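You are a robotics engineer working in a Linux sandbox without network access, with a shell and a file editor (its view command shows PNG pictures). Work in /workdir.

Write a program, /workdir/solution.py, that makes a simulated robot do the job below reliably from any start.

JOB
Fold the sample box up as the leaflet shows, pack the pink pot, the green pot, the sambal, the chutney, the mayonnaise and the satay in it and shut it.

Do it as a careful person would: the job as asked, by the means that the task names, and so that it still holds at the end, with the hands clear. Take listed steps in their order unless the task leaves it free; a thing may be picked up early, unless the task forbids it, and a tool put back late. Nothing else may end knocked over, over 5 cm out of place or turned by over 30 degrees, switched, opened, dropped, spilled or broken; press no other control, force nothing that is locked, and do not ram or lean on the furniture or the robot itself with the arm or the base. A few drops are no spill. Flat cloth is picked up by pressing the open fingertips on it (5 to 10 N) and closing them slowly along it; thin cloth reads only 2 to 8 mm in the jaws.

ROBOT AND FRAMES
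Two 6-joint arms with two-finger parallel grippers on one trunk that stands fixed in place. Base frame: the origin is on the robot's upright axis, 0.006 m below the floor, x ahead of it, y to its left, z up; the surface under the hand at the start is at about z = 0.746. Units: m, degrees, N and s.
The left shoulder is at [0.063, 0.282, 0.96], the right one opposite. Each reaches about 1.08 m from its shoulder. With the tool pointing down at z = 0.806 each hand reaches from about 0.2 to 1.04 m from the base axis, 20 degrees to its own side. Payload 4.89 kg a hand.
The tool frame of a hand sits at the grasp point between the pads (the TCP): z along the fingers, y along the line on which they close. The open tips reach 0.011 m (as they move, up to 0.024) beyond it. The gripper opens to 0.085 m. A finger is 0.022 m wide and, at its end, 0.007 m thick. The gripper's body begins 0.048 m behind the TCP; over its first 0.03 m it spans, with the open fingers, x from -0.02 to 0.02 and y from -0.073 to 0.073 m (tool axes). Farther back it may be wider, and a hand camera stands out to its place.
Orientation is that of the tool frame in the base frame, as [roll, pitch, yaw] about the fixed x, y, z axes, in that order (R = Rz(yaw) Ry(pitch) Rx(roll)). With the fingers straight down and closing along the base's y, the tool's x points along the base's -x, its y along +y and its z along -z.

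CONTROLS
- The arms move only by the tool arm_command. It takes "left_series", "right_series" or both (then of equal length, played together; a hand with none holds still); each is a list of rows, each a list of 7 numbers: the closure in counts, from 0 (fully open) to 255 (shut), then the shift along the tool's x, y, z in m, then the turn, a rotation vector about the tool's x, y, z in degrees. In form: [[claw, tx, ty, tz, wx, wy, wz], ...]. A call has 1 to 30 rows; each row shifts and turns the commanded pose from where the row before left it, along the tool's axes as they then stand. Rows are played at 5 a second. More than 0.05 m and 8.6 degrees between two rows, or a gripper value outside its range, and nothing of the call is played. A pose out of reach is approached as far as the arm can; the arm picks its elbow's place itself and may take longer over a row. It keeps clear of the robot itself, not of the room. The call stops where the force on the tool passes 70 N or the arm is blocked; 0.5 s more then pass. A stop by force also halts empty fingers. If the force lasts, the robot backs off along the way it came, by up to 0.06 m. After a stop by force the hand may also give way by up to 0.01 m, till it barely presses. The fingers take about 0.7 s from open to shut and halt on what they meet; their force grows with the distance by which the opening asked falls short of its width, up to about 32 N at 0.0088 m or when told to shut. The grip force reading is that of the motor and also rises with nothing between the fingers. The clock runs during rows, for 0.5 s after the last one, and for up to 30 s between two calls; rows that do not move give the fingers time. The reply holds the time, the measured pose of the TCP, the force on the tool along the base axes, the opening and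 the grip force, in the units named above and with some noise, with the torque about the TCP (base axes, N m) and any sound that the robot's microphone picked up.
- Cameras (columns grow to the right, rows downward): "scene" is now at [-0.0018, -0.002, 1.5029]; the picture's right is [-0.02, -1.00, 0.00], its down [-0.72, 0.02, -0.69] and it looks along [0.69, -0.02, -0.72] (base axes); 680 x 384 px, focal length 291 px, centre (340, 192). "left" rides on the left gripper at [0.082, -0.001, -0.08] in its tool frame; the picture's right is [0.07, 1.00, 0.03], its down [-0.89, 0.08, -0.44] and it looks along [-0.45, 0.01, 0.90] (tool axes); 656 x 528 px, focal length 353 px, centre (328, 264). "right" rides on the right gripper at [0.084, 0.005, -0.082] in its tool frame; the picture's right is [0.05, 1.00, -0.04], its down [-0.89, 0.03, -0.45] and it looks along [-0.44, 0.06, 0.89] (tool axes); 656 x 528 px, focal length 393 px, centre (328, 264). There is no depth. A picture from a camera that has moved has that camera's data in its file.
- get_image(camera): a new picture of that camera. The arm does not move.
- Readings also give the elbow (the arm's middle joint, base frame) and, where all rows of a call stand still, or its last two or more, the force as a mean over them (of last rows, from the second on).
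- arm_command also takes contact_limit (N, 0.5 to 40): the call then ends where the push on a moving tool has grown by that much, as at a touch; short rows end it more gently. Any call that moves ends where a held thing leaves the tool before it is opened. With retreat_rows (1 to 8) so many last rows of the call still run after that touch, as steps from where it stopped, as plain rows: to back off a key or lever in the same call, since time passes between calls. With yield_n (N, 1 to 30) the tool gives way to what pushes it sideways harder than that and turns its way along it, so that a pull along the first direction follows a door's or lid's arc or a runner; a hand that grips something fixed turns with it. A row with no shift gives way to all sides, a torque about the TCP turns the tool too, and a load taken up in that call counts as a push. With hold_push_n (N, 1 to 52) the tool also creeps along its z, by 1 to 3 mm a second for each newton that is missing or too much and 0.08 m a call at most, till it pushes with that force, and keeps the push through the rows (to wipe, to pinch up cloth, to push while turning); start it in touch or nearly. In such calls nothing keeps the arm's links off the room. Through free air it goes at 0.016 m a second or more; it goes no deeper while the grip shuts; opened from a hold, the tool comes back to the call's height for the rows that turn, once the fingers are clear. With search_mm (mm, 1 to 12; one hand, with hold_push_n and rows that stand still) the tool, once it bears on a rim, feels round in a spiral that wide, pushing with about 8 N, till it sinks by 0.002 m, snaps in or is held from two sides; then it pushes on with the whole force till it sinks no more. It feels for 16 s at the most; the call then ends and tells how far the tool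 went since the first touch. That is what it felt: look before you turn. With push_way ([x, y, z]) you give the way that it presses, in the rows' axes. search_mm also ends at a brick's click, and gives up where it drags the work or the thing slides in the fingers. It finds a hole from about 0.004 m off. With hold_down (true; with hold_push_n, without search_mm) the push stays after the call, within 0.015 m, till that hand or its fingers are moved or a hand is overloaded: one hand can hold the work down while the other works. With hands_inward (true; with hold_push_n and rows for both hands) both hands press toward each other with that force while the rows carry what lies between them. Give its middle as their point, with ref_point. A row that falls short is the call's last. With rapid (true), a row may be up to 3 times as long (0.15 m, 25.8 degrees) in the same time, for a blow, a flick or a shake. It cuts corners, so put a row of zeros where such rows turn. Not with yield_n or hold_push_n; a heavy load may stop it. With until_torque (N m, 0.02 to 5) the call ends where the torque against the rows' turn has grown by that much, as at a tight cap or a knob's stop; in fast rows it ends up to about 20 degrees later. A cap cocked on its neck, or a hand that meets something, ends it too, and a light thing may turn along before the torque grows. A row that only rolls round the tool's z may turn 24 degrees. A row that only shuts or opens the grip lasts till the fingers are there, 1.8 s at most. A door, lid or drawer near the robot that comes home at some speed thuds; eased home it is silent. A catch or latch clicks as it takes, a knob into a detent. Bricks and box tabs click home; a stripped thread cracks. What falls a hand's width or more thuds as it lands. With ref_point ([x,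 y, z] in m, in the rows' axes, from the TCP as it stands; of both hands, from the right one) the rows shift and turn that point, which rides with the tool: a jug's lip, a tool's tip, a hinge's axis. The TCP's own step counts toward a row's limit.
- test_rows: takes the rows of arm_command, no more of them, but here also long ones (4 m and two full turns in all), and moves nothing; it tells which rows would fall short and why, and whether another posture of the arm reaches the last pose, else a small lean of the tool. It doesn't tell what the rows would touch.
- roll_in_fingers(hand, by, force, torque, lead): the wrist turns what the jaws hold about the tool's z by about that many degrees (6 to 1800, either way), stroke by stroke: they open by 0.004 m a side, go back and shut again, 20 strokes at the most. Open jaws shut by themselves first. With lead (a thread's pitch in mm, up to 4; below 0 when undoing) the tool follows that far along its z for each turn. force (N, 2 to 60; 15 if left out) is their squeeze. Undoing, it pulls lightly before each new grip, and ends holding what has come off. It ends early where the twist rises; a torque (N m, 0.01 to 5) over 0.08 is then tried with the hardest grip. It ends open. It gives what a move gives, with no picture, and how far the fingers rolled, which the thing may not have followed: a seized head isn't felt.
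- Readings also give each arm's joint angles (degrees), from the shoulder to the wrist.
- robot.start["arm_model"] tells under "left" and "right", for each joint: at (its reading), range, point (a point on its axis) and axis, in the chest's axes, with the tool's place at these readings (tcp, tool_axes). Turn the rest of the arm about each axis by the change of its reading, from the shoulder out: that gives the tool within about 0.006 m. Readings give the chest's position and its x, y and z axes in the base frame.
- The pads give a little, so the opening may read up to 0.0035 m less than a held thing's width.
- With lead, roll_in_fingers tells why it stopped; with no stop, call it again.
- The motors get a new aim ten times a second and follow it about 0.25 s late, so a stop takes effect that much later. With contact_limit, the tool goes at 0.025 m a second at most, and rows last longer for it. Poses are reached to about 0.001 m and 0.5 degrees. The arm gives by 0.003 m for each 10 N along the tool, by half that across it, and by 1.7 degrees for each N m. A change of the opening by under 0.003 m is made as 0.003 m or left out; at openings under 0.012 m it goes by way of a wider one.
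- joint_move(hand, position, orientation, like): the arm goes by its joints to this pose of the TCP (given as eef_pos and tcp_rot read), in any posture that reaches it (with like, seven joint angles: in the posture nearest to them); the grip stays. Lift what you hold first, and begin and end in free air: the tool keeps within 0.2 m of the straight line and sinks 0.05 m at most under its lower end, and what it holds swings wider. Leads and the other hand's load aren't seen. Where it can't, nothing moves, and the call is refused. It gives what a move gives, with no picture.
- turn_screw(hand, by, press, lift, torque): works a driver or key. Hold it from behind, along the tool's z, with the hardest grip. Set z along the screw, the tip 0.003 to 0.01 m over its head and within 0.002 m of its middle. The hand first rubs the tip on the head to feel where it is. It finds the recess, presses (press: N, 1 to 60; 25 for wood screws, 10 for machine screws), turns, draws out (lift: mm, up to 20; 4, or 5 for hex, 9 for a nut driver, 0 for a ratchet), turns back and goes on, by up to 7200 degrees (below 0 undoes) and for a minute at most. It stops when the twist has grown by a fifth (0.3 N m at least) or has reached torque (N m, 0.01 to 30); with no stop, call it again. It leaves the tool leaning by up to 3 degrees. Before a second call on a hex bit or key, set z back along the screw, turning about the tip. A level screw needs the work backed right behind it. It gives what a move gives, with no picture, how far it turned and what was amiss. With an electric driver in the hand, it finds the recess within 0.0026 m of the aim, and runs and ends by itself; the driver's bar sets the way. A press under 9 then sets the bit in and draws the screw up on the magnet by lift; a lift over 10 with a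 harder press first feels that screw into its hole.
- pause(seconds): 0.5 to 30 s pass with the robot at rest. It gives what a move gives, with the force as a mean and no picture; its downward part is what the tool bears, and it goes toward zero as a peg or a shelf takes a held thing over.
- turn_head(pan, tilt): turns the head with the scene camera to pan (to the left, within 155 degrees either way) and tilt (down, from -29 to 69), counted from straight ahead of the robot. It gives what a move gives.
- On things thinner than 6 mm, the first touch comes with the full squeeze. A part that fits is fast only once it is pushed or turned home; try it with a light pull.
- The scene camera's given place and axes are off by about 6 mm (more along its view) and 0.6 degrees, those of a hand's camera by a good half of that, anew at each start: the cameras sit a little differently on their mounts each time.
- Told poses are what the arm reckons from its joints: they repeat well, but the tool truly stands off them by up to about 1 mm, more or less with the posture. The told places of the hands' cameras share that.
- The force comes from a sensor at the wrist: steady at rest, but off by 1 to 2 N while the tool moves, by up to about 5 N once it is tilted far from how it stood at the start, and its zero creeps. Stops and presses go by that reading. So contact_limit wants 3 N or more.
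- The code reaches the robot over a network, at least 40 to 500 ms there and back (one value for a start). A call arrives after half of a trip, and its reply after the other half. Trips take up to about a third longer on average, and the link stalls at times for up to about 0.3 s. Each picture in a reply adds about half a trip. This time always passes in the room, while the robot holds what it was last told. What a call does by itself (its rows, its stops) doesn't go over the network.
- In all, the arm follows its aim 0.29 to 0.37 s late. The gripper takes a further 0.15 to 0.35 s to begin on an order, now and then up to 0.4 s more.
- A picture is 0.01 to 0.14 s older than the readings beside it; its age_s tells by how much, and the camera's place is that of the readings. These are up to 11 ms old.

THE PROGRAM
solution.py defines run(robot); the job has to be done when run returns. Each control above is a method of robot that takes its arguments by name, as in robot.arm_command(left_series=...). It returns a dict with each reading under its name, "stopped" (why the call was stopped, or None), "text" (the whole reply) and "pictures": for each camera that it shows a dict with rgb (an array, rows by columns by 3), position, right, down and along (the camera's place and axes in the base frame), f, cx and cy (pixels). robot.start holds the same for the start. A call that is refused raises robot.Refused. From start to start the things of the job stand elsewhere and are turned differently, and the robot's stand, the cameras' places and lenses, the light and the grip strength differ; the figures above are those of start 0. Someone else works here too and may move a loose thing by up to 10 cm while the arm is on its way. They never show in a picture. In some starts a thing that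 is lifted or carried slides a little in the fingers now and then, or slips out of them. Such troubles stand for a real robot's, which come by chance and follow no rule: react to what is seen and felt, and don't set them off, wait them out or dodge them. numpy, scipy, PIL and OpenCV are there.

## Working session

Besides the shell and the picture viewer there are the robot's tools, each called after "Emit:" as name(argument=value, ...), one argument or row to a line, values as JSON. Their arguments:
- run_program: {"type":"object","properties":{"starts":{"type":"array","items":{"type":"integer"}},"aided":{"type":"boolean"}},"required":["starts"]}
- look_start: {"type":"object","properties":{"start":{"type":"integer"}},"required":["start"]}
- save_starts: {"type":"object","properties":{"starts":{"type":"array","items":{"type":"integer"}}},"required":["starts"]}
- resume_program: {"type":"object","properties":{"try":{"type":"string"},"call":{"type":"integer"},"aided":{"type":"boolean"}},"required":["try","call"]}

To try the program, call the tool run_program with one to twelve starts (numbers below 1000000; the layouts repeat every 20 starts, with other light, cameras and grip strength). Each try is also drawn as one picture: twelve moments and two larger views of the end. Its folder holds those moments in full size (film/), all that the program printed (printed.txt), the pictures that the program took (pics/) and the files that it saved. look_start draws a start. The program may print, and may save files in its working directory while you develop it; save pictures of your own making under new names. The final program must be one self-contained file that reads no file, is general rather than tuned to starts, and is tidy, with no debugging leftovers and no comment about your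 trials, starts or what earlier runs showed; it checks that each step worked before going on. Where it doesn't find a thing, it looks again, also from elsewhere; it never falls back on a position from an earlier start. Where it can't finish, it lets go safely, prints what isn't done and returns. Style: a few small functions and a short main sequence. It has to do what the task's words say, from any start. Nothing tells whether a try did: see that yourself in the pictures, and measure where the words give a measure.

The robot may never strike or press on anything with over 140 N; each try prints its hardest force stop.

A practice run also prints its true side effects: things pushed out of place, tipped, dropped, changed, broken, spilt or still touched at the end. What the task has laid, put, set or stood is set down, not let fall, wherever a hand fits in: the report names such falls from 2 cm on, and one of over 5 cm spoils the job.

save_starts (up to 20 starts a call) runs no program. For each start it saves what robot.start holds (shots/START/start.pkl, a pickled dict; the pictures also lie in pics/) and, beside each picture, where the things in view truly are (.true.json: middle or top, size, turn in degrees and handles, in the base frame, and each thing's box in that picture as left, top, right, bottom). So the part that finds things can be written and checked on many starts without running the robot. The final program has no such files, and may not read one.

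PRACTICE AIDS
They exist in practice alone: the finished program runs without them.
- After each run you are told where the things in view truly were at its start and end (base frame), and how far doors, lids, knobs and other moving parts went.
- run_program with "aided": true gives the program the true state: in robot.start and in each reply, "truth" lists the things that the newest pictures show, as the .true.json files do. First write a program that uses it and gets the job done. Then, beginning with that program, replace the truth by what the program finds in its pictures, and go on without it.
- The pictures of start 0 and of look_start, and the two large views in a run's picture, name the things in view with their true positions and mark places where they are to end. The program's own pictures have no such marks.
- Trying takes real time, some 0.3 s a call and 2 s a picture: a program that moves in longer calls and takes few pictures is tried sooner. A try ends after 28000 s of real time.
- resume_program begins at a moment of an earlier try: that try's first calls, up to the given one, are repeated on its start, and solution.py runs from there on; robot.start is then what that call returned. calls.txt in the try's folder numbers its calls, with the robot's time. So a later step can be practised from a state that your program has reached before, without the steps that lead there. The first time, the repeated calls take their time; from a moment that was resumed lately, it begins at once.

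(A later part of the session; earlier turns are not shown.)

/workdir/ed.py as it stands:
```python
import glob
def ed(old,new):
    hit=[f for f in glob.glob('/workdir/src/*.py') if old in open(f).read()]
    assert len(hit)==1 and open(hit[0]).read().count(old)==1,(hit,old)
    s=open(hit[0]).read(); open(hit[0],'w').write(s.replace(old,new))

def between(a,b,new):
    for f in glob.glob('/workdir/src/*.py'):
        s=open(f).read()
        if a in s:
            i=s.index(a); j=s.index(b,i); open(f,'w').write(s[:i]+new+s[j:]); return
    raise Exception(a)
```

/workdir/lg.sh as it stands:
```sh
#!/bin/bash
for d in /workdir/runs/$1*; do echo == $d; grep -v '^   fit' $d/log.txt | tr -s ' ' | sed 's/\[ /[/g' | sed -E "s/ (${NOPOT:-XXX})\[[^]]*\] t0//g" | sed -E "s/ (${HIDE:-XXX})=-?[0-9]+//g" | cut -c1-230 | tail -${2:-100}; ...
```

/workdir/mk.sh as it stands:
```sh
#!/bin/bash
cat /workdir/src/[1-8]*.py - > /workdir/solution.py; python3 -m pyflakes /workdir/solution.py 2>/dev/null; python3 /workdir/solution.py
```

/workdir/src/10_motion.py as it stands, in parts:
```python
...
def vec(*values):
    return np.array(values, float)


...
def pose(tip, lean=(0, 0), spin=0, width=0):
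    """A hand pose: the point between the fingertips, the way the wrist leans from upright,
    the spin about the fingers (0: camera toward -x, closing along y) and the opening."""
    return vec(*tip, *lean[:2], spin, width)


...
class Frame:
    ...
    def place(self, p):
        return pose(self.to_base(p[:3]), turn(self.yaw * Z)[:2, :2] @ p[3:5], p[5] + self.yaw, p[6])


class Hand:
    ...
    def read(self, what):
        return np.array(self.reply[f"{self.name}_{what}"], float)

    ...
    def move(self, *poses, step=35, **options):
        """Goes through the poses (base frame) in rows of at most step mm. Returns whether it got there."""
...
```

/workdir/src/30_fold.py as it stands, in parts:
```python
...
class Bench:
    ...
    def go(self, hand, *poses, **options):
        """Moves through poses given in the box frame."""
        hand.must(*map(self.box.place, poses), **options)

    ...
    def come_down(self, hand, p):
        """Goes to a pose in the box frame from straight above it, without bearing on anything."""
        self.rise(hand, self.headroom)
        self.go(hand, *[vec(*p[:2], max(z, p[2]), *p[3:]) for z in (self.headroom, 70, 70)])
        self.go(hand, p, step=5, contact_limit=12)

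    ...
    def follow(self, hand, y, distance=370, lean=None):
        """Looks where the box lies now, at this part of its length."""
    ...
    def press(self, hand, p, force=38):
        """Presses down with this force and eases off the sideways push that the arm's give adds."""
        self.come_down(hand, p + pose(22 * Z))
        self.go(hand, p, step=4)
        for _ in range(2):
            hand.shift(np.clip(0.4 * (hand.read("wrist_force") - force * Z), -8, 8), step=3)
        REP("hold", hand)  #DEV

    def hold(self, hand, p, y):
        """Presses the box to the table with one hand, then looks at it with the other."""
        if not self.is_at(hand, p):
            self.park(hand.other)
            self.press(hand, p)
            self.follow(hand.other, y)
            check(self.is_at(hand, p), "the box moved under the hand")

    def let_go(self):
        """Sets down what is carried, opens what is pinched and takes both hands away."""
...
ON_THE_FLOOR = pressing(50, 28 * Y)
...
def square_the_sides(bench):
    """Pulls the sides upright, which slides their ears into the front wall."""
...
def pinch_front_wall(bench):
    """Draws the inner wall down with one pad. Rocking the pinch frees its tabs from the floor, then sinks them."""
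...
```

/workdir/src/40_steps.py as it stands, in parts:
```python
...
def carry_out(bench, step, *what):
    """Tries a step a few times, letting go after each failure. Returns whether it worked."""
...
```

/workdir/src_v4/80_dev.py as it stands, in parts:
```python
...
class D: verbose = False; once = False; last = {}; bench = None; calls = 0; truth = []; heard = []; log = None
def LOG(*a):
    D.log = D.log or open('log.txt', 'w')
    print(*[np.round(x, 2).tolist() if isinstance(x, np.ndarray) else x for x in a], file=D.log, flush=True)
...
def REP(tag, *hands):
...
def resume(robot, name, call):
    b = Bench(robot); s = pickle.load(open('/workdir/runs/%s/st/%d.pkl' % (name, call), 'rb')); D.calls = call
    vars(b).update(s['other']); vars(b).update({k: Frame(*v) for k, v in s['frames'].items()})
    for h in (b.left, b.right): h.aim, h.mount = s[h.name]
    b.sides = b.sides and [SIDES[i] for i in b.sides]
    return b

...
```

```bash
cd /workdir && cat > t_roof.py <<'E'
import glob,re,sys
for d in sorted(sum([glob.glob('runs/%s*'%a) for a in sys.argv[1:]],[])):
    s={}; o=d[5:]; n=0
    for l in open(d+'/log.txt'):
        for k,v in re.findall(r' ([A-Z]+)=(-?\d+)',l): s[k]=int(v)
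        f=lambda: '%d/%d/%d'%tuple(s.get(k,0) for k in ('FW','WT','IW'))
        l=re.sub(r'\s+',' ',l).replace('[ ','[')
        if 'front up' in l: o+=' up '+f()
        if ' roof ' in l: o+=' roof@%s '%l.split()[0]+re.search(r'r\[.*?\]',l)[0]+re.search(r'F\[.*?\]',l)[0]+f(); n=1
        if ' hold ' in l and n==1: o+=' hold@%s '%l.split()[0]+re.search(r'e\[.*?\]',l)[0]+f(); n=2
        if ' rock ' in l and n==2: o+=' rock '+re.search(r'w[\d.]+',l)[0]+' '+f(); break
    print(o)
E
python3 t_roof.py 060 064 065; sed -n 160,178p runs/065_start102/calls.txt | cut -c1-200
```

```text
060_start109 up 0/50/13 roof@141 r[0 -53 54]F[-2 -10 11]92/62/15 hold@159 e[0 -2 0]91/75/12 rock w18.8 88/91/70
060_start110 up 12/50/15 roof@140 r[0 -50 52]F[-2 1 7]78/81/13 hold@158 e[0 -1 -1]75/90/10 rock w9.4 90/71/109
060_start111 up 2/53/14 roof@140 r[0 -50 50]F[-2 1 7]90/73/10 hold@158 e[0 -2 0]90/78/8 rock w16.0 88/83/82
060_start112 up 3/49/14 roof@141 r[1 -50 53]F[2 0 7]85/75/11 hold@159 e[0 -1 0]82/83/8 rock w12.4 89/71/103
060_start114 up 14/48/15 roof@140 r[0 -50 52]F[-3 -1 7]78/83/11 hold@158 e[0 -1 0]76/91/9 rock w9.2 90/71/109
060_start115 up 4/50/14 roof@140 r[1 -50 52]F[0 0 7]88/74/10 hold@158 e[0 -1 0]86/80/8 rock w9.3 90/71/109
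064_start101 up 0/16/0 roof@140 r[1 -53 52]F[-4 -9 12]93/58/17 hold@158 e[1 -1 0]91/72/14 rock w19.4 88/93/66
064_start105 up 14/50/14 roof@141 r[1 -51 52]F[-2 1 7]78/82/11 hold@159 e[0 -1 0]77/90/9 rock w9.2 90/71/109
064_start113 up 0/6/-1 up 33/23/10 roof@160 r[0 -53 50]F[0 -3 6]103/54/10 hold@178 e[1 -1 0]92/75/8 rock w9.6 90/70/110
064_start114 up 15/51/14 roof@140 r[-1 -50 52]F[-1 -1 7]81/80/11 hold@158 e[0 -1 0]78/90/9 rock w9.2 90/72/108
064_start116 up 18/18/0 roof@140 r[0 -53 53]F[-2 -8 10]92/62/14 hold@158 e[0 -1 0]91/75/8 rock w9.2 91/73/107
064_start117 up 0/0/0 up 18/16/0 roof@160 r[1 -52 53]F[-1 -4 9]92/64/12 hold@178 e[-1 -1 0]91/74/8 rock w9.1 91/72/109
064_start118 up 4/53/14 roof@141 r[0 -50 51]F[-2 0 6]76/85/10 hold@159 e[1 0 0]74/92/9 rock w18.1 88/87/75
064_start119 up 15/17/0 roof@141 r[0 -51 50]F[-1 1 7]81/81/11 hold@159 e[-1 0 0]80/89/8 rock w9.6 90/81/100
065_start100 up 2/52/14 roof@146 r[0 -49 53]F[-1 0 8]76/84/11 hold@164 e[0 0 0]73/92/9 rock w12.7 89/72/100
065_start102 up 2/51/15 roof@146 r[0 -50 50]F[0 0 7]69/91/12 hold@164 e[0 -1 0]64/98/11 rock w15.6 5/139/-1
065_start103 up 0/20/-1 roof@146 r[1 -53 52]F[-3 -5 7]92/66/12 hold@164 e[-1 -2 -1]91/76/8 rock w9.2 91/71/109
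065_start104 up 14/50/14 roof@146 r[-1 -51 53]F[-1 1 8]82/77/11 hold@164 e[1 0 0]80/86/8 rock w9.2 90/70/110
065_start106 up 13/52/14 roof@146 r[0 -49 52]F[-1 0 7]79/81/11 hold@164 e[-2 -1 0]77/90/9 rock w9.2 90/71/109
065_start107 up 16/48/14 roof@146 r[1 -50 52]F[-1 0 5]82/78/11 hold@164 e[2 0 0]82/84/9 rock w9.5 90/81/100
065_start108 up 11/50/14 roof@147 r[1 -50 52]F[-1 1 6]77/85/10 hold@165 e[0 -1 -1]73/94/9 rock w9.6 90/80/100
065_start134 up 22/15/-1 roof@146 r[2 -54 54]F[-3 -12 12]94/55/15 hold@164 e[-2 -1 0]91/72/8 rock w9.2 90/71/109
160 440.1 s arm_command
161 443.4 s arm_command
162 445.5 s arm_command
163 446.7 s arm_command
164 447.8 s arm_command
165 449.5 s arm_command
166 451.4 s arm_command
167 453.3 s arm_command
168 455.3 s arm_command
169 457.2 s arm_command
170 459.3 s arm_command
171 460.9 s arm_command
172 463.2 s arm_command
173 465.5 s arm_command
174 467.6 s arm_command
175 471.5 s arm_command
176 475.5 s arm_command
177 479.6 s arm_command
178 483.7 s arm_command
```

```bash
cd /workdir && ./mk.sh <<'E'
def T(b,tag):
    b.robot.get_image(camera="scene"); REP(tag,b.right)
def run(robot):
    b=resume(robot,"065_start102",143)
    T(b,"s")
    b.come_down(b.right, pose((0, -178, 31)))
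    for y,z in (-140, 34), (-128,45), (-115, 56), (-95, 63), (-80, 68), (-65, 64), (-55, 56), (-50, 49):
        b.go(b.right, pose((0,y,z)), step=6); T(b,"p")
    square_the_sides(b)
    b.follow(b.left, 170, lean=(8, 15))
    b.press(b.left, ON_THE_FLOOR)
    for outer, inner, z in ((-65, -50, 49), (-85, -50, 49), (-110, -50, 49), (-110, -50, 36), (-86, -51, 32),
                            (-85, -54, 18), (-84, -57, 14), (-84, -64, 16), (-83, -68, 21), (-83, -73, 23)):
        b.right.move(*[b.box.place(pose((0, (outer + inner) / 2, z), width=inner - outer))] * 3, step=4); T(b,"q")
E
```

```text
(no output)
```

Emit:
resume_program(
  try="065_start102",
  call=143,
  aided=true,
)

```text
start 102: the program ran to its end; ended at 486 s after 61 calls; force stops 0; side effects: sample box is still touched; sample box inner is still touched; picture: runs/066_start102/film.png
truly, at the start (base frame, m): sample box middle [0.681, 0.31, 0.739], turned 27.0 degrees; pink pot middle [0.518, 0.046, 0.753], turned -111.0 degrees; sample box inside top [0.68, 0.312, 0.74], turned 27.0 degrees; green pot middle [0.801, -0.045, 0.753], turned -139.0 degrees; sambal middle [0.676, -0.072, 0.753], turned -158.0 degrees; chutney middle [0.905, -0.015, 0.753], turned 4.0 degrees; mayonnaise middle [0.561, -0.082, 0.753], turned -81.0 degrees; satay middle [0.704, 0.046, 0.753], turned 36.0 degrees; top rail middle [0.701, -0.198, 0.743], turned 0.0 degrees; top rail middle [0.7, -0.147, 0.743], turned 1.0 degrees; sample box left side middle [0.571, 0.254, 0.739], turned to 0.0 degrees (shut 90.0, open 0.0); sample box back wall middle [0.633, 0.402, 0.739], turned to -0.0 degrees (shut 90.0, open 0.0); rack frame middle [0.67, -0.39, 0.765], turned -93.0 degrees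; peg cap middle [0.835, -0.256, 0.745], turned 82.0 degrees; sample box left back ear middle [0.524, 0.345, 0.739], turned to 0.0 degrees (shut 90.0, open 0.0); sample box front wall middle [0.728, 0.218, 0.739], turned to -0.0 degrees (shut 90.0, open 0.0)
truly, at the end (base frame, m): sample box middle [0.572, 0.307, 0.739], turned 5.0 degrees; pink pot middle [0.518, 0.046, 0.753], turned -111.0 degrees; sample box inside top [0.572, 0.309, 0.74], turned 5.0 degrees; sambal middle [0.676, -0.072, 0.753], turned -158.0 degrees; chutney middle [0.905, -0.015, 0.753], turned 4.0 degrees; satay middle [0.704, 0.046, 0.753], turned 36.0 degrees; sample box wall top middle [0.579, 0.229, 0.782], turned to 80.6 degrees (shut 90.0, open 0.0); sample box inner wall middle [0.578, 0.233, 0.762], turned to 98.3 degrees (shut 90.0, open 0.0); sample box front wall middle [0.579, 0.226, 0.76], turned to 89.4 degrees (shut 90.0, open 0.0); sample box back wall middle [0.563, 0.41, 0.739], turned to 0.1 degrees (shut 90.0, open 0.0); sample box left front ear middle [0.504, 0.223, 0.761], turned to 89.6 degrees (shut 90.0, open 0.0); sample box left back ear middle [0.487, 0.378, 0.761], turned to 90.3 degrees (shut 90.0, open 0.0); sample box right back ear middle [0.642, 0.393, 0.761], turned to 88.5 degrees (shut 90.0, open 0.0); sample box left side middle [0.47, 0.299, 0.76], turned to 88.6 degrees (shut 90.0, open 0.0); sample box right side middle [0.673, 0.316, 0.76], turned to 88.6 degrees (shut 90.0, open 0.0); sample box lid middle [0.554, 0.508, 0.739], turned to -0.1 degrees (shut 90.0, open 0.0)
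truly, parts that move: sample box left side turns from 90 (shut) to 0 (open) degrees: 0 at the start, 0 to 138.9 on the way, 88.6 at the end; sample box back wall turns from 90 (shut) to 0 (open) degrees: -0 at the start, -0 to 0.1 on the way, 0.1 at the end; sample box left back ear turns from 90 (shut) to 0 (open) degrees: 0 at the start, -9.4 to 155.5 on the way, 90.3 at the end; sample box front wall turns from 90 (shut) to 0 (open) degrees: -0 at the start, -0 to 89.4 on the way, 89.4 at the end; sample box left lid wing turns from 90 (shut) to 0 (open) degrees: 0 at the start, 0 to 0 on the way, 0 at the end; sample box lid turns from 90 (shut) to 0 (open) degrees: 0 at the start, -0.1 to 0 on the way, -0.1 at the end; sample box lid flap turns from 90 (shut) to 0 (open) degrees: 0 at the start, 0 to 0 on the way, 0 at the end; sample box right lid wing turns from 90 (shut) to 0 (open) degrees: 0 at the start, 0 to 0 on the way, 0 at the end
```

```bash
cd /workdir && export NOPOT='pin|gre|sam|chu|may|sat'; ./lg.sh 066
```

```text
== /workdir/runs/066_start102
144 s r[-9 -146 210] w60.0 F[0 0 0] e[1 1 0] LBE=90 LFE=81 LS=79 RBE=88 RFE=80 RS=79
148 p r[0 -142 32] w0.0 F[0 -2 0] e[1 1 0] FW=15 IW=7 WT=63
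150 p r[0 -130 42] w0.0 F[-1 -3 0] e[1 1 0] FW=28
152 p r[0 -117 53] w0.0 F[1 -3 0] e[1 1 0] FW=33 WT=71
154 p r[0 -97 60] w0.0 F[1 -3 1] e[1 1 0] FW=48 WT=73
156 p r[0 -82 66] w0.0 F[0 -2 0] e[1 1 0] FW=56
158 p r[0 -67 62] w0.0 F[1 -2 2] e[1 1 0] FW=68 IW=9 LFE=84 RFE=84 WT=75
160 p r[0 -56 57] w0.0 F[2 0 6] e[1 1 0] FW=78 IW=11 LFE=98 RFE=97
162 p r[0 -50 50] w0.0 F[2 0 8] e[1 1 0] FW=83 IW=12 LFE=105 RFE=104 WT=80
166 ratchet l[-101 24 18] w2.9 F[0 0 0] e[0 0 0] LFE=89 LS=92 RS=87 WT=84
171 ratchet l[101 26 17] w2.9 F[-1 0 0] e[0 0 1] FW=82 IW=10 LS=88 RFE=89 RS=92 WT=87
180 hold l[-1 50 7] w0.0 F[1 0 36] e[0 0 0] FW=79 WT=89
182 q r[0 -59 48] w14.8 F[-1 0 3] e[0 0 0]
184 q r[0 -68 48] w35.2 F[-1 1 2] e[0 0 0] FW=76 WT=91
186 q r[0 -80 48] w60.4 F[-1 1 3] e[0 0 0] FW=74 LFE=88 WT=93
188 q r[0 -78 41] w60.8 F[-2 3 12] e[0 0 0] IW=24 WT=88
190 q r[0 -69 33] w34.8 F[1 -1 5] e[0 0 0] FW=85 IW=34
192 q r[0 -70 20] w32.5 F[-1 2 7] e[0 0 0] FW=88 IW=46 LFE=90 WT=98
194 q r[0 -71 16] w27.2 F[-1 2 9] e[0 0 0] IW=56
198 q r[1 -73 17] w19.9 F[4 3 3] e[1 0 0] IW=61 WT=97 stopped in row 4 (right hand): the held thing left the tool; the commanded pose is now the measured one
202 q r[-1 -75 21] w15.2 F[0 0 0] e[1 0 0] FW=89 IW=98 WT=81 stopped in row 4 (right hand): the held thing left the tool; the commanded pose is now the measured one heard: click, click
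204 q r[-1 -78 24] w10.4 F[-1 0 -1] e[1 0 0]
```

```bash
cd /workdir && python3 - <<'E'
from ed import ed, between
ed("pose((0, -170, 40))", "pose((0, -178, 30))")
ed("path = (-135, 45), (-115, 58), (-95, 63), (-80, 68), (-65, 64), (-55, 56), (-50, 49)", "path = (-140, 32), (-115, 54), (-95, 62), (-80, 66), (-65, 63), (-55, 56), (-50, 49)")
ed("(-105, -50, 49), (-105, -50, 36)", "(-110, -50, 49), (-110, -50, 36)")
E
./mk.sh <<'E'
def run(robot):
    t=robot.start['time_s']; x=robot.start['left_eef_pos']
    for name,call in (("065_start102",143),("065_start134",143),("065_start103",143),("065_start102",206)):
        tt=float(open('/workdir/runs/%s/calls.txt'%name).read().split('\n')[call-1].split()[1])
        if abs(tt-t)<0.6: break
    b=resume(robot,name,call); LOG(name,call,tt,t)
    if call>200: b.let_go()
    D.once=True
    carry_out(b,roll_the_front_wall)
E
```

```text
(no output)
```

Emit:
resume_program(
  try="065_start102",
  call=206,
  aided=true,
)

```text
start 102: the program ran to its end; ended at 680 s after 48 calls; force stops 0; side effects: sample box is still touched; sample box inner is still touched; picture: runs/067_start102/film.png
truly, at the start (base frame, m): sample box middle [0.681, 0.31, 0.739], turned 27.0 degrees; pink pot middle [0.518, 0.046, 0.753], turned -111.0 degrees; sample box inside top [0.68, 0.312, 0.74], turned 27.0 degrees; green pot middle [0.801, -0.045, 0.753], turned -139.0 degrees; sambal middle [0.676, -0.072, 0.753], turned -158.0 degrees; chutney middle [0.905, -0.015, 0.753], turned 4.0 degrees; mayonnaise middle [0.561, -0.082, 0.753], turned -81.0 degrees; satay middle [0.704, 0.046, 0.753], turned 36.0 degrees; top rail middle [0.701, -0.198, 0.743], turned 0.0 degrees; top rail middle [0.7,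 -0.147, 0.743], turned 1.0 degrees; sample box left side middle [0.571, 0.254, 0.739], turned to 0.0 degrees (shut 90.0, open 0.0); sample box back wall middle [0.633, 0.402, 0.739], turned to -0.0 degrees (shut 90.0, open 0.0); rack frame middle [0.67, -0.39, 0.765], turned -93.0 degrees; peg cap middle [0.835, -0.256, 0.745], turned 82.0 degrees; sample box left back ear middle [0.524, 0.345, 0.739], turned to 0.0 degrees (shut 90.0, open 0.0); sample box front wall middle [0.728, 0.218, 0.739], turned to -0.0 degrees (shut 90.0, open 0.0)
truly, at the end (base frame, m): sample box middle [0.569, 0.309, 0.739], turned 7.0 degrees; pink pot middle [0.518, 0.046, 0.753], turned -111.0 degrees; sample box inside top [0.569, 0.31, 0.74], turned 7.0 degrees; sambal middle [0.676, -0.072, 0.753], turned -158.0 degrees; chutney middle [0.905, -0.015, 0.753], turned 4.0 degrees; satay middle [0.704, 0.046, 0.753], turned 36.0 degrees; sample box front wall middle [0.582, 0.207, 0.743], turned to 10.2 degrees (shut 90.0, open 0.0); sample box inner wall middle [0.585, 0.182, 0.774], turned to 0.1 degrees (shut 90.0, open 0.0); sample box back wall middle [0.557, 0.411, 0.739], turned to 0.0 degrees (shut 90.0, open 0.0); sample box wall top middle [0.585, 0.185, 0.75], turned to 72.9 degrees (shut 90.0, open 0.0); sample box left front ear middle [0.502, 0.217, 0.764], turned to 80.9 degrees (shut 90.0, open 0.0); sample box right front ear middle [0.657, 0.236, 0.763], turned to 79.5 degrees (shut 90.0, open 0.0); sample box left back ear middle [0.48, 0.377, 0.763], turned to 90.2 degrees (shut 90.0, open 0.0); sample box right back ear middle [0.639, 0.397, 0.763], turned to 88.4 degrees (shut 90.0, open 0.0); sample box left side middle [0.466, 0.296, 0.76], turned to 82.3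 degrees (shut 90.0, open 0.0); sample box right side middle [0.673, 0.321, 0.76], turned to 82.9 degrees (shut 90.0, open 0.0)
truly, parts that move: sample box left side turns from 90 (shut) to 0 (open) degrees: 0 at the start, 0 to 91.8 on the way, 82.3 at the end; sample box back wall turns from 90 (shut) to 0 (open) degrees: -0 at the start, -0 to 0.2 on the way, 0 at the end; sample box left back ear turns from 90 (shut) to 0 (open) degrees: 0 at the start, 0 to 90.4 on the way, 90.2 at the end; sample box front wall turns from 90 (shut) to 0 (open) degrees: -0 at the start, -0.1 to 69.7 on the way, 10.2 at the end; sample box right back ear turns from 90 (shut) to 0 (open) degrees: 88.5 at the start, 88.4 to 88.5 on the way, 88.4 at the end; sample box right side turns from 90 (shut) to 0 (open) degrees: 79.3 at the start, 79.3 to 91.7 on the way, 82.9 at the end; sample box lid turns from 90 (shut) to 0 (open) degrees: -0 at the start, -0.2 to -0 on the way, -0.1 at the end; sample box right front ear turns from 90 (shut) to 0 (open) degrees: 79.5 at the start, 77 to 117.2 on the way, 79.5 at the end
roll the front wall: the front wall is not rolled over the ears
```

Emit:
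resume_program(
  try="065_start134",
  call=143,
  aided=true,
)

```text
start 134: the program ran to its end; ended at 511 s after 45 calls; force stops 1, the hardest at 70 N; side effects: sample box is still touched; picture: runs/068_start134/film.png
truly, at the start (base frame, m): sample box middle [0.672, 0.16, 0.75], turned 1.0 degrees; pink pot middle [0.822, -0.095, 0.763], turned -72.0 degrees; sample box inside top [0.672, 0.162, 0.751], turned 1.0 degrees; green pot middle [0.902, -0.114, 0.763], turned 157.0 degrees; sambal middle [0.642, -0.106, 0.763], turned 38.0 degrees; chutney middle [0.565, -0.148, 0.763], turned -83.0 degrees; mayonnaise middle [0.915, 0.03, 0.763], turned 127.0 degrees; satay middle [0.731, -0.077, 0.763], turned -164.0 degrees; sample box left side middle [0.549, 0.158, 0.75], turned to 0.0 degrees (shut 90.0, open 0.0); sample box left back ear middle [0.547, 0.261, 0.75], turned to 0.0 degrees (shut 90.0, open 0.0); sample box back wall middle [0.67, 0.264, 0.75], turned to -0.0 degrees (shut 90.0, open 0.0); sample box left front ear middle [0.55, 0.053, 0.75], turned to -0.0 degrees (shut 90.0, open 0.0); sample box front wall middle [0.673, 0.057, 0.75], turned to -0.0 degrees (shut 90.0, open 0.0); sample box wall top middle [0.674, 0.032, 0.75], turned to -0.0 degrees (shut 90.0, open 0.0); sample box left lid wing middle [0.555, 0.363, 0.75], turned to 0.0 degrees (shut 90.0, open 0.0); sample box lid middle [0.669, 0.362, 0.75], turned to 0.0 degrees (shut 90.0, open 0.0)
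truly, at the end (base frame, m): sample box middle [0.575, 0.168, 0.75], turned 4.0 degrees; pink pot middle [0.822, -0.095, 0.763], turned -72.0 degrees; sample box inside top [0.575, 0.17, 0.751], turned 4.0 degrees; green pot middle [0.902, -0.114, 0.763], turned 157.0 degrees; sambal middle [0.642, -0.106, 0.763], turned 38.0 degrees; chutney middle [0.565, -0.148, 0.763], turned -83.0 degrees; mayonnaise middle [0.915, 0.03, 0.763], turned 127.0 degrees; satay middle [0.731, -0.077, 0.763], turned -164.0 degrees; sample box wall top middle [0.581, 0.09, 0.793], turned to 89.8 degrees (shut 90.0, open 0.0); sample box back wall middle [0.568, 0.271, 0.75], turned to 0.0 degrees (shut 90.0, open 0.0); sample box inner wall middle [0.581, 0.093, 0.772], turned to 89.2 degrees (shut 90.0, open 0.0); sample box front wall middle [0.581, 0.086, 0.771], turned to 89.3 degrees (shut 90.0, open 0.0); sample box right back ear middle [0.647, 0.251, 0.772], turned to 90.5 degrees (shut 90.0, open 0.0); sample box left back ear middle [0.492, 0.24, 0.772], turned to 89.7 degrees (shut 90.0, open 0.0); sample box left front ear middle [0.507, 0.084, 0.772], turned to 89.5 degrees (shut 90.0, open 0.0); sample box right side middle [0.677, 0.175, 0.771], turned to 89.2 degrees (shut 90.0, open 0.0)
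truly, parts that move: sample box left side turns from 90 (shut) to 0 (open) degrees: 0 at the start, 0 to 139.3 on the way, 88.2 at the end; sample box left back ear turns from 90 (shut) to 0 (open) degrees: 0 at the start, -10.3 to 154.2 on the way, 89.7 at the end; sample box back wall turns from 90 (shut) to 0 (open) degrees: -0 at the start, -0 to 0.8 on the way, 0 at the end; sample box left front ear turns from 90 (shut) to 0 (open) degrees: -0 at the start, -10.3 to 137.4 on the way, 89.5 at the end; sample box front wall turns from 90 (shut) to 0 (open) degrees: -0 at the start, -0 to 92.2 on the way, 89.3 at the end; sample box wall top turns from 90 (shut) to 0 (open) degrees: -0 at the start, -0 to 93 on the way, 89.8 at the end; sample box left lid wing turns from 90 (shut) to 0 (open) degrees: 0 at the start, 0 to 0 on the way, 0 at the end; sample box lid turns from 90 (shut) to 0 (open) degrees: 0 at the start, 0 to 0 on the way, -0 at the end
```

```bash
cd /workdir && export NOPOT='pin|gre|sam|chu|may|sat'; ./lg.sh 067; ./lg.sh 068
```

```text
== /workdir/runs/067_start102
065_start102 206 560.9 560.9
215 hold l[0 51 7] w0.0 F[-1 0 39] e[-1 0 0] LBE=90 LFE=81 LS=82 RBE=88 RFE=77 RS=83
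220 roof r[0 -51 49] w0.0 F[-1 1 1] e[1 -1 0] FW=20 IW=2 WT=86
224 ratchet l[-102 25 19] w2.9 F[-1 0 0] e[0 -1 0] FW=18 LFE=86 LS=92
229 ratchet l[101 27 19] w2.9 F[-1 0 0] e[-1 -2 1] FW=16 LFE=81 LS=82 RFE=86 RS=92
238 hold l[0 51 7] w0.0 F[1 0 37] e[1 0 0] RFE=80
249 rock 0 r[-1 -80 23] w0.0 F[-1 1 0] e[1 0 0] FW=11 IW=0 WT=75
250 rock 0 r[0 -80 16] w0.0 F[-1 1 0] e[0 0 0]
251 rock 4 r[0 -80 16] w0.0 F[0 0 0] e[0 0 0]
252 rock 8 r[-1 -80 16] w0.0 F[0 1 0] e[0 0 0]
253 rock 0 r[0 -80 15] w0.0 F[0 1 0] e[0 0 0]
254 FAIL roll_the_front_wall: the front wall is not rolled over the ears l[0 51 7] w0.0 F[0 0 37] r[0 -80 16] w55.7 F[0 1 1] e[0 0 0] WT=73
== /workdir/runs/068_start134
065_start134 143 403.0 403.0
146 roof r[3 -53 54] w0.0 F[0 -8 10] e[0 1 0] FW=92 IW=43 LBE=90 LFE=100 RBE=91 RFE=99 WT=37
150 ratchet l[-101 25 18] w2.9 F[-1 0 0] e[0 1 0] FW=91 IW=37 LFE=92 LS=92 RS=81 WT=50
155 ratchet l[101 26 19] w2.9 F[-1 1 0] e[-1 1 0] IW=35 LFE=90 LS=90 RFE=90 RS=92 WT=53
164 hold l[1 50 8] w0.0 F[-2 -1 38] e[-2 -1 0]
178 rock 0 r[0 -79 22] w9.2 F[-2 0 -2] e[-2 -1 0] IW=110 WT=70 stopped in row 4 (right hand): the held thing left the tool; the commanded pose is now the measured one stopped in row 3 (left hand): the force on the tool passed its 
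179 rock 0 r[0 -79 22] w9.2 F[-2 -2 13] e[-2 -1 0]
180 rock 4 r[0 -79 22] w9.9 F[-2 -5 14] e[-2 -1 0] IW=108 WT=73
181 rock 8 r[0 -80 22] w10.8 F[-6 -8 12] e[-2 -1 0] IW=105 WT=75
182 rock 0 r[0 -79 22] w9.2 F[-2 -2 14] e[-2 -1 0] IW=110 WT=71
187 seat r[-1 -76 44] w0.0 F[-8 -4 32] e[-2 -1 0] IW=89 WT=90 heard: click, click
188 == roll_the_front_wall e[-2 -1 0] FW=89
```

```bash
cd /workdir && grep -a 'passed' runs/068*/log.txt; sed -n 18,38p runs/068*/calls.txt; grep -a 'held thing' runs/06[0-6]*/log.txt | cut -c1-150 | head -20; ls runs/068*; grep -a -c 'held thing' runs/06[0-6]*/log.txt
```

```text
178 rock 0 r[  0 -79  22] w9.2 F[-2  0 -2]  e[-2 -1  0] IW=110 WT=70 stopped in row 4 (right hand): the held thing left the tool; the commanded pose is now the measured one stopped in row 3 (left hand): the force on the tool passed its limit at 70 N (the readings are from after the stop); the commanded pose is now the measured one
18 40.9 s arm_command
19 44.3 s arm_command
20 46.5 s arm_command
21 47.8 s arm_command
22 48.9 s arm_command
23 52.8 s arm_command
24 53.1 s get_image
25 57.6 s arm_command
26 61.0 s arm_command
27 62.9 s arm_command
28 64.5 s arm_command
29 66.6 s arm_command
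30 67.8 s arm_command
31 71.3 s arm_command
32 74.0 s arm_command
33 80.2 s arm_command
34 89.0 s pause
35 94.1 s arm_command
36 95.8 s arm_command
37 99.6 s arm_command
38 99.9 s get_image
runs/060_start109/log.txt:172 rock 0 r[  0 -76  21] w18.8 F[ 3  7 -6]  e[-1 -2  0] TILT1 BW=2 FW=88 IW=70 WT=91 stopped in row 6 (right hand): the hel
runs/060_start109/log.txt:421  grip 48 4.4 r[ -29 -173   14] w49.6 F[-1  0  0]  e[ 0 -1  0] stopped in row 9 (right hand): the held thing left the too
runs/060_start109/log.txt:449  grip 47 4.6 r[ -39 -268   14] w49.2 F[-1  0  0]  e[ 0 -1  0] stopped in row 9 (right hand): the held thing left the too
runs/060_start110/log.txt:171 rock 0 r[ -1 -80  20] w9.4 F[ 1 -1  3]  e[-1 -2 -1] FW=90 IW=109 WT=71 stopped in row 4 (right hand): the held thing lef
runs/060_start110/log.txt:397  grip 47 12.4 r[ -54 -158   14] w49.9 F[0 1 1]  may[ -54. -158.   17.] t0 e[0 0 0] stopped in row 9 (right hand): the he
runs/060_start111/log.txt:171 rock 0 r[  0 -77  22] w16.0 F[-4  3 -3]  e[ 0 -2  0] TILT1 FW=88 IW=82 WT=83 stopped in row 6 (right hand): the held thi
runs/060_start111/log.txt:407  grip 41 84.0 r[   0 -162   13] w44.0 F[0 0 0]  may[   0. -162.   14.] t0 e[-1  0  0] stopped in row 9 (right hand): the
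runs/060_start111/log.txt:412 FAIL pack_a_pot: the right hand did not get there: stopped in row 6 (right hand): the held thing left the tool; the comm
runs/060_start112/log.txt:176 rock 0 r[ -1 -78  21] w12.4 F[ 2  1 -4]  e[ 2 -1  0] TILT2 BW=2 FW=89 IW=103 WT=71 stopped in row 6 (right hand): the he
runs/060_start112/log.txt:407  grip 45 3.5 r[ -15 -163   14] w46.7 F[-1  0 -1]  may[ -14. -161.   15.] t0 e[0 0 0] stopped in row 9 (right hand): the 
runs/060_start114/log.txt:173 rock 0 r[  0 -79  20] w9.2 F[-2 -1 -7]  e[ 0 -1  0] TILT1 FW=90 IW=109 WT=71 stopped in row 5 (right hand): the held thi
runs/064_start105/log.txt:176 rock 0 r[  0 -78  20] w9.2 F[ 0  3 -9]  e[ 0 -1  0] TILT1 BW=1 FW=90 IW=109 WT=71 stopped in row 5 (right hand): the hel
runs/064_start114/log.txt:173 rock 0 r[  0 -80  21] w9.2 F[-1 -5 -5]  e[ 0 -3  0] TILT1 FW=90 IW=108 WT=72 stopped in row 4 (right hand): the held thi
runs/064_start116/log.txt:171 rock 0 r[  0 -80  20] w9.2 F[ 0  0 -7]  e[ 0 -1  0] TILT1 BW=1 IW=107 WT=73 stopped in row 3 (right hand): the held thin
runs/064_start117/log.txt:193 rock 0 r[ -1 -80  21] w9.1 F[-1 -5  0]  e[-2 -1  0] IW=109 WT=72 stopped in row 6 (right hand): the held thing left the 
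runs/064_start118/log.txt:174 rock 0 r[ -1 -76  21] w18.1 F[-1 10 -6]  e[ 0 -2  0] TILT2 BW=2 FW=88 IW=75 WT=87 stopped in row 5 (right hand): the hel
runs/064_start119/log.txt:176 rock 0 r[ -1 -79  22] w9.6 F[-3 -1  0]  e[-1 -1  0] FW=90 IW=100 WT=81 stopped in row 5 (right hand): the held thing lef
runs/065_start100/log.txt:182 rock 0 r[  1 -77  23] w12.7 F[0 6 2]  e[ 0 -1  0] TILT2 BW=2 FW=89 IW=100 WT=72 stopped in row 5 (right hand): the held 
runs/065_start103/log.txt:177 rock 0 r[ -1 -80  21] w9.2 F[ 3  1 -7]  e[-1 -2 -1] TILT1 BW=1 IW=109 WT=71 stopped in row 4 (right hand): the held thin
runs/065_start104/log.txt:177 rock 0 r[ -2 -79  19] w9.2 F[ 1  5 -8]  e[ 1 -1 -1] TILT1 FW=90 IW=110 WT=70 stopped in row 6 (right hand): the held thi
calls.txt
film
film.png
log.txt
pics
printed.txt
solution.py
st
runs/060_start109/log.txt:3
runs/060_start110/log.txt:2
runs/060_start111/log.txt:3
runs/060_start112/log.txt:2
runs/060_start114/log.txt:1
runs/060_start115/log.txt:0
runs/061_start109/log.txt:0
runs/062_start112/log.txt:0
runs/063_start112/log.txt:0
runs/064_start101/log.txt:0
runs/064_start105/log.txt:1
runs/064_start113/log.txt:0
runs/064_start114/log.txt:1
runs/064_start116/log.txt:1
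runs/064_start117/log.txt:1
runs/064_start118/log.txt:1
runs/064_start119/log.txt:1
runs/065_start100/log.txt:1
runs/065_start102/log.txt:0
runs/065_start103/log.txt:1
runs/065_start104/log.txt:2
runs/065_start106/log.txt:3
runs/065_start107/log.txt:1
runs/065_start108/log.txt:1
runs/065_start134/log.txt:1
runs/066_start102/log.txt:2
```

```bash
cd /workdir && ./mk.sh <<'E'
def run(robot):
    b=resume(robot,"068_start134",164); D.verbose=True
    pinch_front_wall(b)
E
```

```text
(no output)
```

Emit:
resume_program(
  try="068_start134",
  call=164,
  aided=true,
)

```text
start 134: the program ran to its end; ended at 501 s after 20 calls; force stops 0; side effects: sample box is still touched; picture: runs/069_start134/film.png
truly, at the start (base frame, m): sample box middle [0.672, 0.16, 0.75], turned 1.0 degrees; pink pot middle [0.822, -0.095, 0.763], turned -72.0 degrees; sample box inside top [0.672, 0.162, 0.751], turned 1.0 degrees; green pot middle [0.902, -0.114, 0.763], turned 157.0 degrees; sambal middle [0.642, -0.106, 0.763], turned 38.0 degrees; chutney middle [0.565, -0.148, 0.763], turned -83.0 degrees; mayonnaise middle [0.915, 0.03, 0.763], turned 127.0 degrees; satay middle [0.731, -0.077, 0.763], turned -164.0 degrees; sample box left side middle [0.549, 0.158, 0.75], turned to 0.0 degrees (shut 90.0, open 0.0); sample box left back ear middle [0.547, 0.261, 0.75], turned to 0.0 degrees (shut 90.0, open 0.0); sample box back wall middle [0.67, 0.264, 0.75], turned to -0.0 degrees (shut 90.0, open 0.0); sample box left front ear middle [0.55, 0.053, 0.75], turned to -0.0 degrees (shut 90.0, open 0.0); sample box front wall middle [0.673, 0.057, 0.75], turned to -0.0 degrees (shut 90.0, open 0.0); sample box wall top middle [0.674, 0.032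, 0.75], turned to -0.0 degrees (shut 90.0, open 0.0); sample box left lid wing middle [0.555, 0.363, 0.75], turned to 0.0 degrees (shut 90.0, open 0.0); sample box lid middle [0.669, 0.362, 0.75], turned to 0.0 degrees (shut 90.0, open 0.0)
truly, at the end (base frame, m): sample box middle [0.575, 0.169, 0.75], turned 4.0 degrees; sample box inside top [0.575, 0.17, 0.751], turned 4.0 degrees; green pot middle [0.902, -0.114, 0.763], turned 157.0 degrees; sambal middle [0.642, -0.106, 0.763], turned 38.0 degrees; chutney middle [0.565, -0.148, 0.763], turned -83.0 degrees; mayonnaise middle [0.915, 0.03, 0.763], turned 127.0 degrees; satay middle [0.731, -0.077, 0.763], turned -164.0 degrees; sample box wall top middle [0.581, 0.09, 0.794], turned to 69.7 degrees (shut 90.0, open 0.0); sample box inner wall middle [0.581, 0.094, 0.774], turned to 108.5 degrees (shut 90.0, open 0.0); sample box front wall middle [0.581, 0.087, 0.771], turned to 89.7 degrees (shut 90.0, open 0.0); sample box back wall middle [0.567, 0.271, 0.75], turned to 0.0 degrees (shut 90.0, open 0.0); sample box left front ear middle [0.506, 0.085, 0.772], turned to 89.6 degrees (shut 90.0, open 0.0); sample box right back ear middle [0.647, 0.252, 0.772], turned to 90.6 degrees (shut 90.0, open 0.0); sample box left back ear middle [0.492, 0.241, 0.772], turned to 89.7 degrees (shut 90.0, open 0.0); sample box right side middle [0.677, 0.176, 0.771], turned to 88.1 degrees (shut 90.0, open 0.0); sample box left side middle [0.473, 0.161, 0.771], turned to 88.1 degrees (shut 90.0, open 0.0)
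truly, parts that move: sample box left side turns from 90 (shut) to 0 (open) degrees: 0 at the start, 0 to 91.9 on the way, 88.1 at the end; sample box left back ear turns from 90 (shut) to 0 (open) degrees: 0 at the start, 0 to 89.7 on the way, 89.7 at the end; sample box back wall turns from 90 (shut) to 0 (open) degrees: -0 at the start, -0 to 0.5 on the way, 0 at the end; sample box left front ear turns from 90 (shut) to 0 (open) degrees: -0 at the start, -0 to 102.3 on the way, 89.6 at the end; sample box front wall turns from 90 (shut) to 0 (open) degrees: -0 at the start, -0 to 92.2 on the way, 89.7 at the end; sample box wall top turns from 90 (shut) to 0 (open) degrees: -0 at the start, -0 to 96.1 on the way, 69.7 at the end; sample box left lid wing turns from 90 (shut) to 0 (open) degrees: 0 at the start, 0 to 0 on the way, 0 at the end; sample box lid turns from 90 (shut) to 0 (open) degrees: 0 at the start, 0 to 0 on the way, -0 at the end
```

```bash
cd /workdir && export NOPOT='pin|gre|sam|chu|may|sat'; ./lg.sh 069; sed -n 160,182p runs/068*/calls.txt | tr '\n' ';'
```

```text
== /workdir/runs/069_start134
 . 165 l[0. 61.7 28.9] w0.0 F[-2. -1. 38.] r[0.8 -58.1 74.4] w14.7 F[-2. -0. 3.] 
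 . 166 l[0. 61.7 28.9] w0.0 F[-2. -1. 38.] r[1.4 -67.8 72.9] w35.6 F[0. 1. 4.] 
 . 167 l[0. 61.7 28.9] w0.0 F[-1. -1. 38.] r[1.3 -80.9 68.9] w60.7 F[-1. 1. 4.] 
 . 168 l[0. 61.7 28.9] w0.0 F[-2. -1. 38.] r[1.3 -80.5 57.5] w61.2 F[-2. 2. 5.] 
 . 169 l[0. 61.7 28.9] w0.0 F[-2. -1. 38.] r[1.5 -68.5 57.3] w34.8 F[1. 0. 4.] 
 . 170 l[0. 61.7 28.9] w0.0 F[-1. -1. 38.] r[1.8 -70. 43.6] w29.9 F[-0. 1. 5.] 
 . 171 l[0.8 61.7 29.3] w0.0 F[-2. -1. 4.] r[1.3 -70.5 38.8] w27.9 F[0. 1. 3.] stopped in row 4 (right hand): the held thing left the tool; the comma
 . 172 l[0.7 61.8 28.7] w0.0 F[0. 0. 43.] r[1.1 -70.7 38.9] w27.5 F[2. 2. 2.] 
 . 173 l[0.7 61.8 28.7] w0.0 F[0. 1. 43.] r[-0.2 -71.3 38.1] w27.5 F[1. 2. 2.] 
 . 174 l[0.7 61.8 28.7] w0.0 F[0. 0. 43.] r[-0.4 -73.8 38.8] w21.1 F[0. 4. 0.] 
 . 175 l[0.5 61.5 28.9] w0.0 F[-1. -0. 44.] r[-1. -75.3 42.1] w18.7 F[1. 7. -6.] 
 . 176 l[0.6 61.3 29.2] w0.0 F[-1. -1. 2.] r[-1. -79.2 44.4] w10.3 F[-0. 1. -0.] stopped in row 3 (right hand): the held thing left the tool; the comma
 . 177 l[1.2 61.4 28.6] w0.0 F[-0. -1. 43.] r[-1. -79.2 44.4] w10.3 F[2. 1. -1.] 
 . 178 l[1.1 61.4 28.6] w0.0 F[-0. -1. 43.] r[-1. -79.1 44.5] w10.3 F[-1. -2. -5.] 
 . 179 l[1.2 61.6 28.7] w0.0 F[0. -1. 43.] r[-0.6 -79.2 45.2] w9.2 F[0. -2. 0.] 
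179 rock 0 r[-1 -79 21] w9.2 F[0 -2 0] e[-2 -1 0] FW=90 IW=109 LBE=90 LFE=90 RBE=91 RFE=90 WT=71 stopped in row 4 (right hand): the held thing left the tool; the commanded pose is now the measured one stopped in row 3 (right hand)
 . 180 l[1.2 61.7 28.6] w0.0 F[0. -0. 43.] r[-0.6 -79.1 44.8] w9.2 F[-4. -5. 9.] 
180 rock 0 r[-1 -79 20] w9.2 F[-4 -5 9] e[-2 -1 0]
 . 181 l[1.2 61.7 28.6] w0.0 F[0. 2. 46.] r[-0.2 -77.9 44.6] w9.9 F[-4. -8. 8.] 
181 rock 4 r[0 -79 20] w9.9 F[-5 -8 8] e[-2 -1 0] IW=107 WT=73
 . 182 l[1.5 61.8 28.6] w0.0 F[0. 2. 45.] r[0.3 -77.2 44.1] w11.2 F[-4. -10. 8.] 
182 rock 8 r[0 -80 20] w11.2 F[-4 -10 8] e[-2 -1 0] IW=105 WT=76
 . 183 l[1.4 61.9 28.9] w0.0 F[0. 2. 45.] r[0.2 -78.9 44.9] w9.2 F[-2. -3. 8.] 
183 rock 0 r[0 -79 20] w9.2 F[-2 -3 8] e[-1 0 0] IW=111 WT=69
 . 184 l[1.4 61.9 28.9] w0.0 F[-0. 2. 46.] r[-0.3 -78.7 35.6] w56.3 F[-0. -0. 0.] 
160 450.9 s arm_command;161 454.3 s arm_command;162 456.5 s arm_command;163 457.8 s arm_command;164 459.0 s arm_command;165 460.7 s arm_command;166 462.6 s arm_command;167 464.8 s arm_command;168 467.0 s arm_command;169 469.1 s arm_command;170 471.3 s arm_command;171 473.0 s arm_command;172 475.6 s arm_command;173 477.5 s arm_command;174 478.7 s arm_command;175 480.5 s arm_command;176 482.3 s arm_command;177 484.3 s arm_command;178 488.2 s arm_command;179 490.6 s arm_command;180 492.8 s arm_command;181 494.9 s arm_command;182 497.2 s arm_command;
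```

```bash
cd /workdir && ./mk.sh <<'E'
def run(robot):
    r=robot.start
    for i in range(3):
        LOG(r['time_s'], vec(*r['left_eef_pos'])*1000, r['left_wrist_force'], r['left_tcp_rot'], r['stopped']); r=robot.pause(seconds=0.5)
E
```

```text
(no output)
```

Emit:
resume_program(
  try="068_start134",
  call=171,
  aided=true,
)

```text
start 134: the program ran to its end; ended at 477 s after 3 calls; force stops 0; side effects: sample box is still touched; sample box front is still touched; sample box inner is still touched; picture: runs/070_start134/film.png
truly, at the start (base frame, m): sample box middle [0.672, 0.16, 0.75], turned 1.0 degrees; pink pot middle [0.822, -0.095, 0.763], turned -72.0 degrees; sample box inside top [0.672, 0.162, 0.751], turned 1.0 degrees; green pot middle [0.902, -0.114, 0.763], turned 157.0 degrees; sambal middle [0.642, -0.106, 0.763], turned 38.0 degrees; chutney middle [0.565, -0.148, 0.763], turned -83.0 degrees; mayonnaise middle [0.915, 0.03, 0.763], turned 127.0 degrees; satay middle [0.731, -0.077, 0.763], turned -164.0 degrees; sample box left side middle [0.549, 0.158, 0.75], turned to 0.0 degrees (shut 90.0, open 0.0); sample box left back ear middle [0.547, 0.261, 0.75], turned to 0.0 degrees (shut 90.0, open 0.0); sample box back wall middle [0.67, 0.264, 0.75], turned to -0.0 degrees (shut 90.0, open 0.0); sample box left front ear middle [0.55, 0.053, 0.75], turned to -0.0 degrees (shut 90.0, open 0.0); sample box front wall middle [0.673, 0.057, 0.75], turned to -0.0 degrees (shut 90.0, open 0.0); sample box wall top middle [0.674, 0.032, 0.75], turned to -0.0 degrees (shut 90.0, open 0.0); sample box left lid wing middle [0.555, 0.363, 0.75], turned to 0.0 degrees (shut 90.0, open 0.0); sample box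 lid middle [0.669, 0.362, 0.75], turned to 0.0 degrees (shut 90.0, open 0.0)
truly, at the end (base frame, m): sample box middle [0.575, 0.168, 0.75], turned 4.0 degrees; sample box inside top [0.574, 0.17, 0.751], turned 4.0 degrees; green pot middle [0.902, -0.114, 0.763], turned 157.0 degrees; sambal middle [0.642, -0.106, 0.763], turned 38.0 degrees; chutney middle [0.565, -0.148, 0.763], turned -83.0 degrees; mayonnaise middle [0.915, 0.03, 0.763], turned 127.0 degrees; satay middle [0.731, -0.077, 0.763], turned -164.0 degrees; sample box wall top middle [0.58, 0.089, 0.793], turned to 93.6 degrees (shut 90.0, open 0.0); sample box inner wall middle [0.579, 0.104, 0.775], turned to 53.9 degrees (shut 90.0, open 0.0); sample box front wall middle [0.581, 0.086, 0.771], turned to 88.0 degrees (shut 90.0, open 0.0); sample box back wall middle [0.567, 0.271, 0.75], turned to 0.0 degrees (shut 90.0, open 0.0); sample box right back ear middle [0.646, 0.252, 0.771], turned to 90.6 degrees (shut 90.0, open 0.0); sample box left front ear middle [0.506, 0.085, 0.772], turned to 89.6 degrees (shut 90.0, open 0.0); sample box left back ear middle [0.492, 0.241, 0.771], turned to 89.7 degrees (shut 90.0, open 0.0); sample box right side middle [0.676, 0.176, 0.771], turned to 89.4 degrees (shut 90.0, open 0.0); sample box left side middle [0.473, 0.161, 0.771], turned to 89.4 degrees (shut 90.0, open 0.0)
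truly, parts that move: sample box left side turns from 90 (shut) to 0 (open) degrees: 0 at the start, 0 to 89.4 on the way, 89.4 at the end; sample box left back ear turns from 90 (shut) to 0 (open) degrees: 0 at the start, 0 to 89.7 on the way, 89.7 at the end; sample box back wall turns from 90 (shut) to 0 (open) degrees: -0 at the start, -0 to -0 on the way, 0 at the end; sample box left front ear turns from 90 (shut) to 0 (open) degrees: -0 at the start, -0 to 91.6 on the way, 89.6 at the end; sample box front wall turns from 90 (shut) to 0 (open) degrees: -0 at the start, -0 to 90.6 on the way, 88 at the end; sample box wall top turns from 90 (shut) to 0 (open) degrees: -0 at the start, -0 to 93.6 on the way, 93.6 at the end; sample box left lid wing turns from 90 (shut) to 0 (open) degrees: 0 at the start, 0 to 0 on the way, 0 at the end; sample box lid turns from 90 (shut) to 0 (open) degrees: 0 at the start, 0 to 0 on the way, 0 at the end
```

```bash
cd /workdir && ./lg.sh 070
```

```text
== /workdir/runs/070_start134
473.0 [572.0, 230.6, 777.8] [-1.6, -0.9, 37.9] [179.2, 28.2, 94.2] None
474.3 [572.0, 230.6, 777.8] [-1.8, -0.9, 38.1] [179.2, 28.2, 94.2] None
475.6 [572.0, 230.6, 777.8] [-1.2, -1.0, 38.0] [179.2, 28.2, 94.2] None
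```

```bash
cd /workdir && python3 - <<'E'
from ed import ed, between
ed('''One call. A stop leaves both arms where they stand, so the other hand takes up its aim again.''','''One call. Where a stop has left the other hand slack, that hand takes up its aim again.''')
ed('''        if reply["stopped"]:
''','''        if reply["stopped"] and np.linalg.norm(self.other.read("wrist_force")) < 10:
''')
E
cat > /tmp/roof.py <<'E'
def T(b,tag):
    b.robot.get_image(camera="scene"); REP(tag,b.right)
def run(robot):
    t=robot.start['time_s']; x=robot.start['left_eef_pos']
    for name,call in (("065_start102",143),("065_start134",143),("065_start103",143),("065_start102",206)):
        tt=float(open('/workdir/runs/%s/calls.txt'%name).read().split('\n')[call-1].split()[1])
        if abs(tt-t)<0.6: break
    b=resume(robot,name,call); LOG(name,call,tt,t)
    b.come_down(b.right, pose((0, -178, 12))); T(b,"s")
    for y,z in (-155,13), (-136, 15), (-125,28), (-113, 39), (-100, 47), (-90,55), (-80, 64), (-65, 63), (-55, 56), (-50, 49):
        b.go(b.right, pose((0,y,z)), step=6); T(b,"p")
E
./mk.sh < /tmp/roof.py
```

```text
(no output)
```

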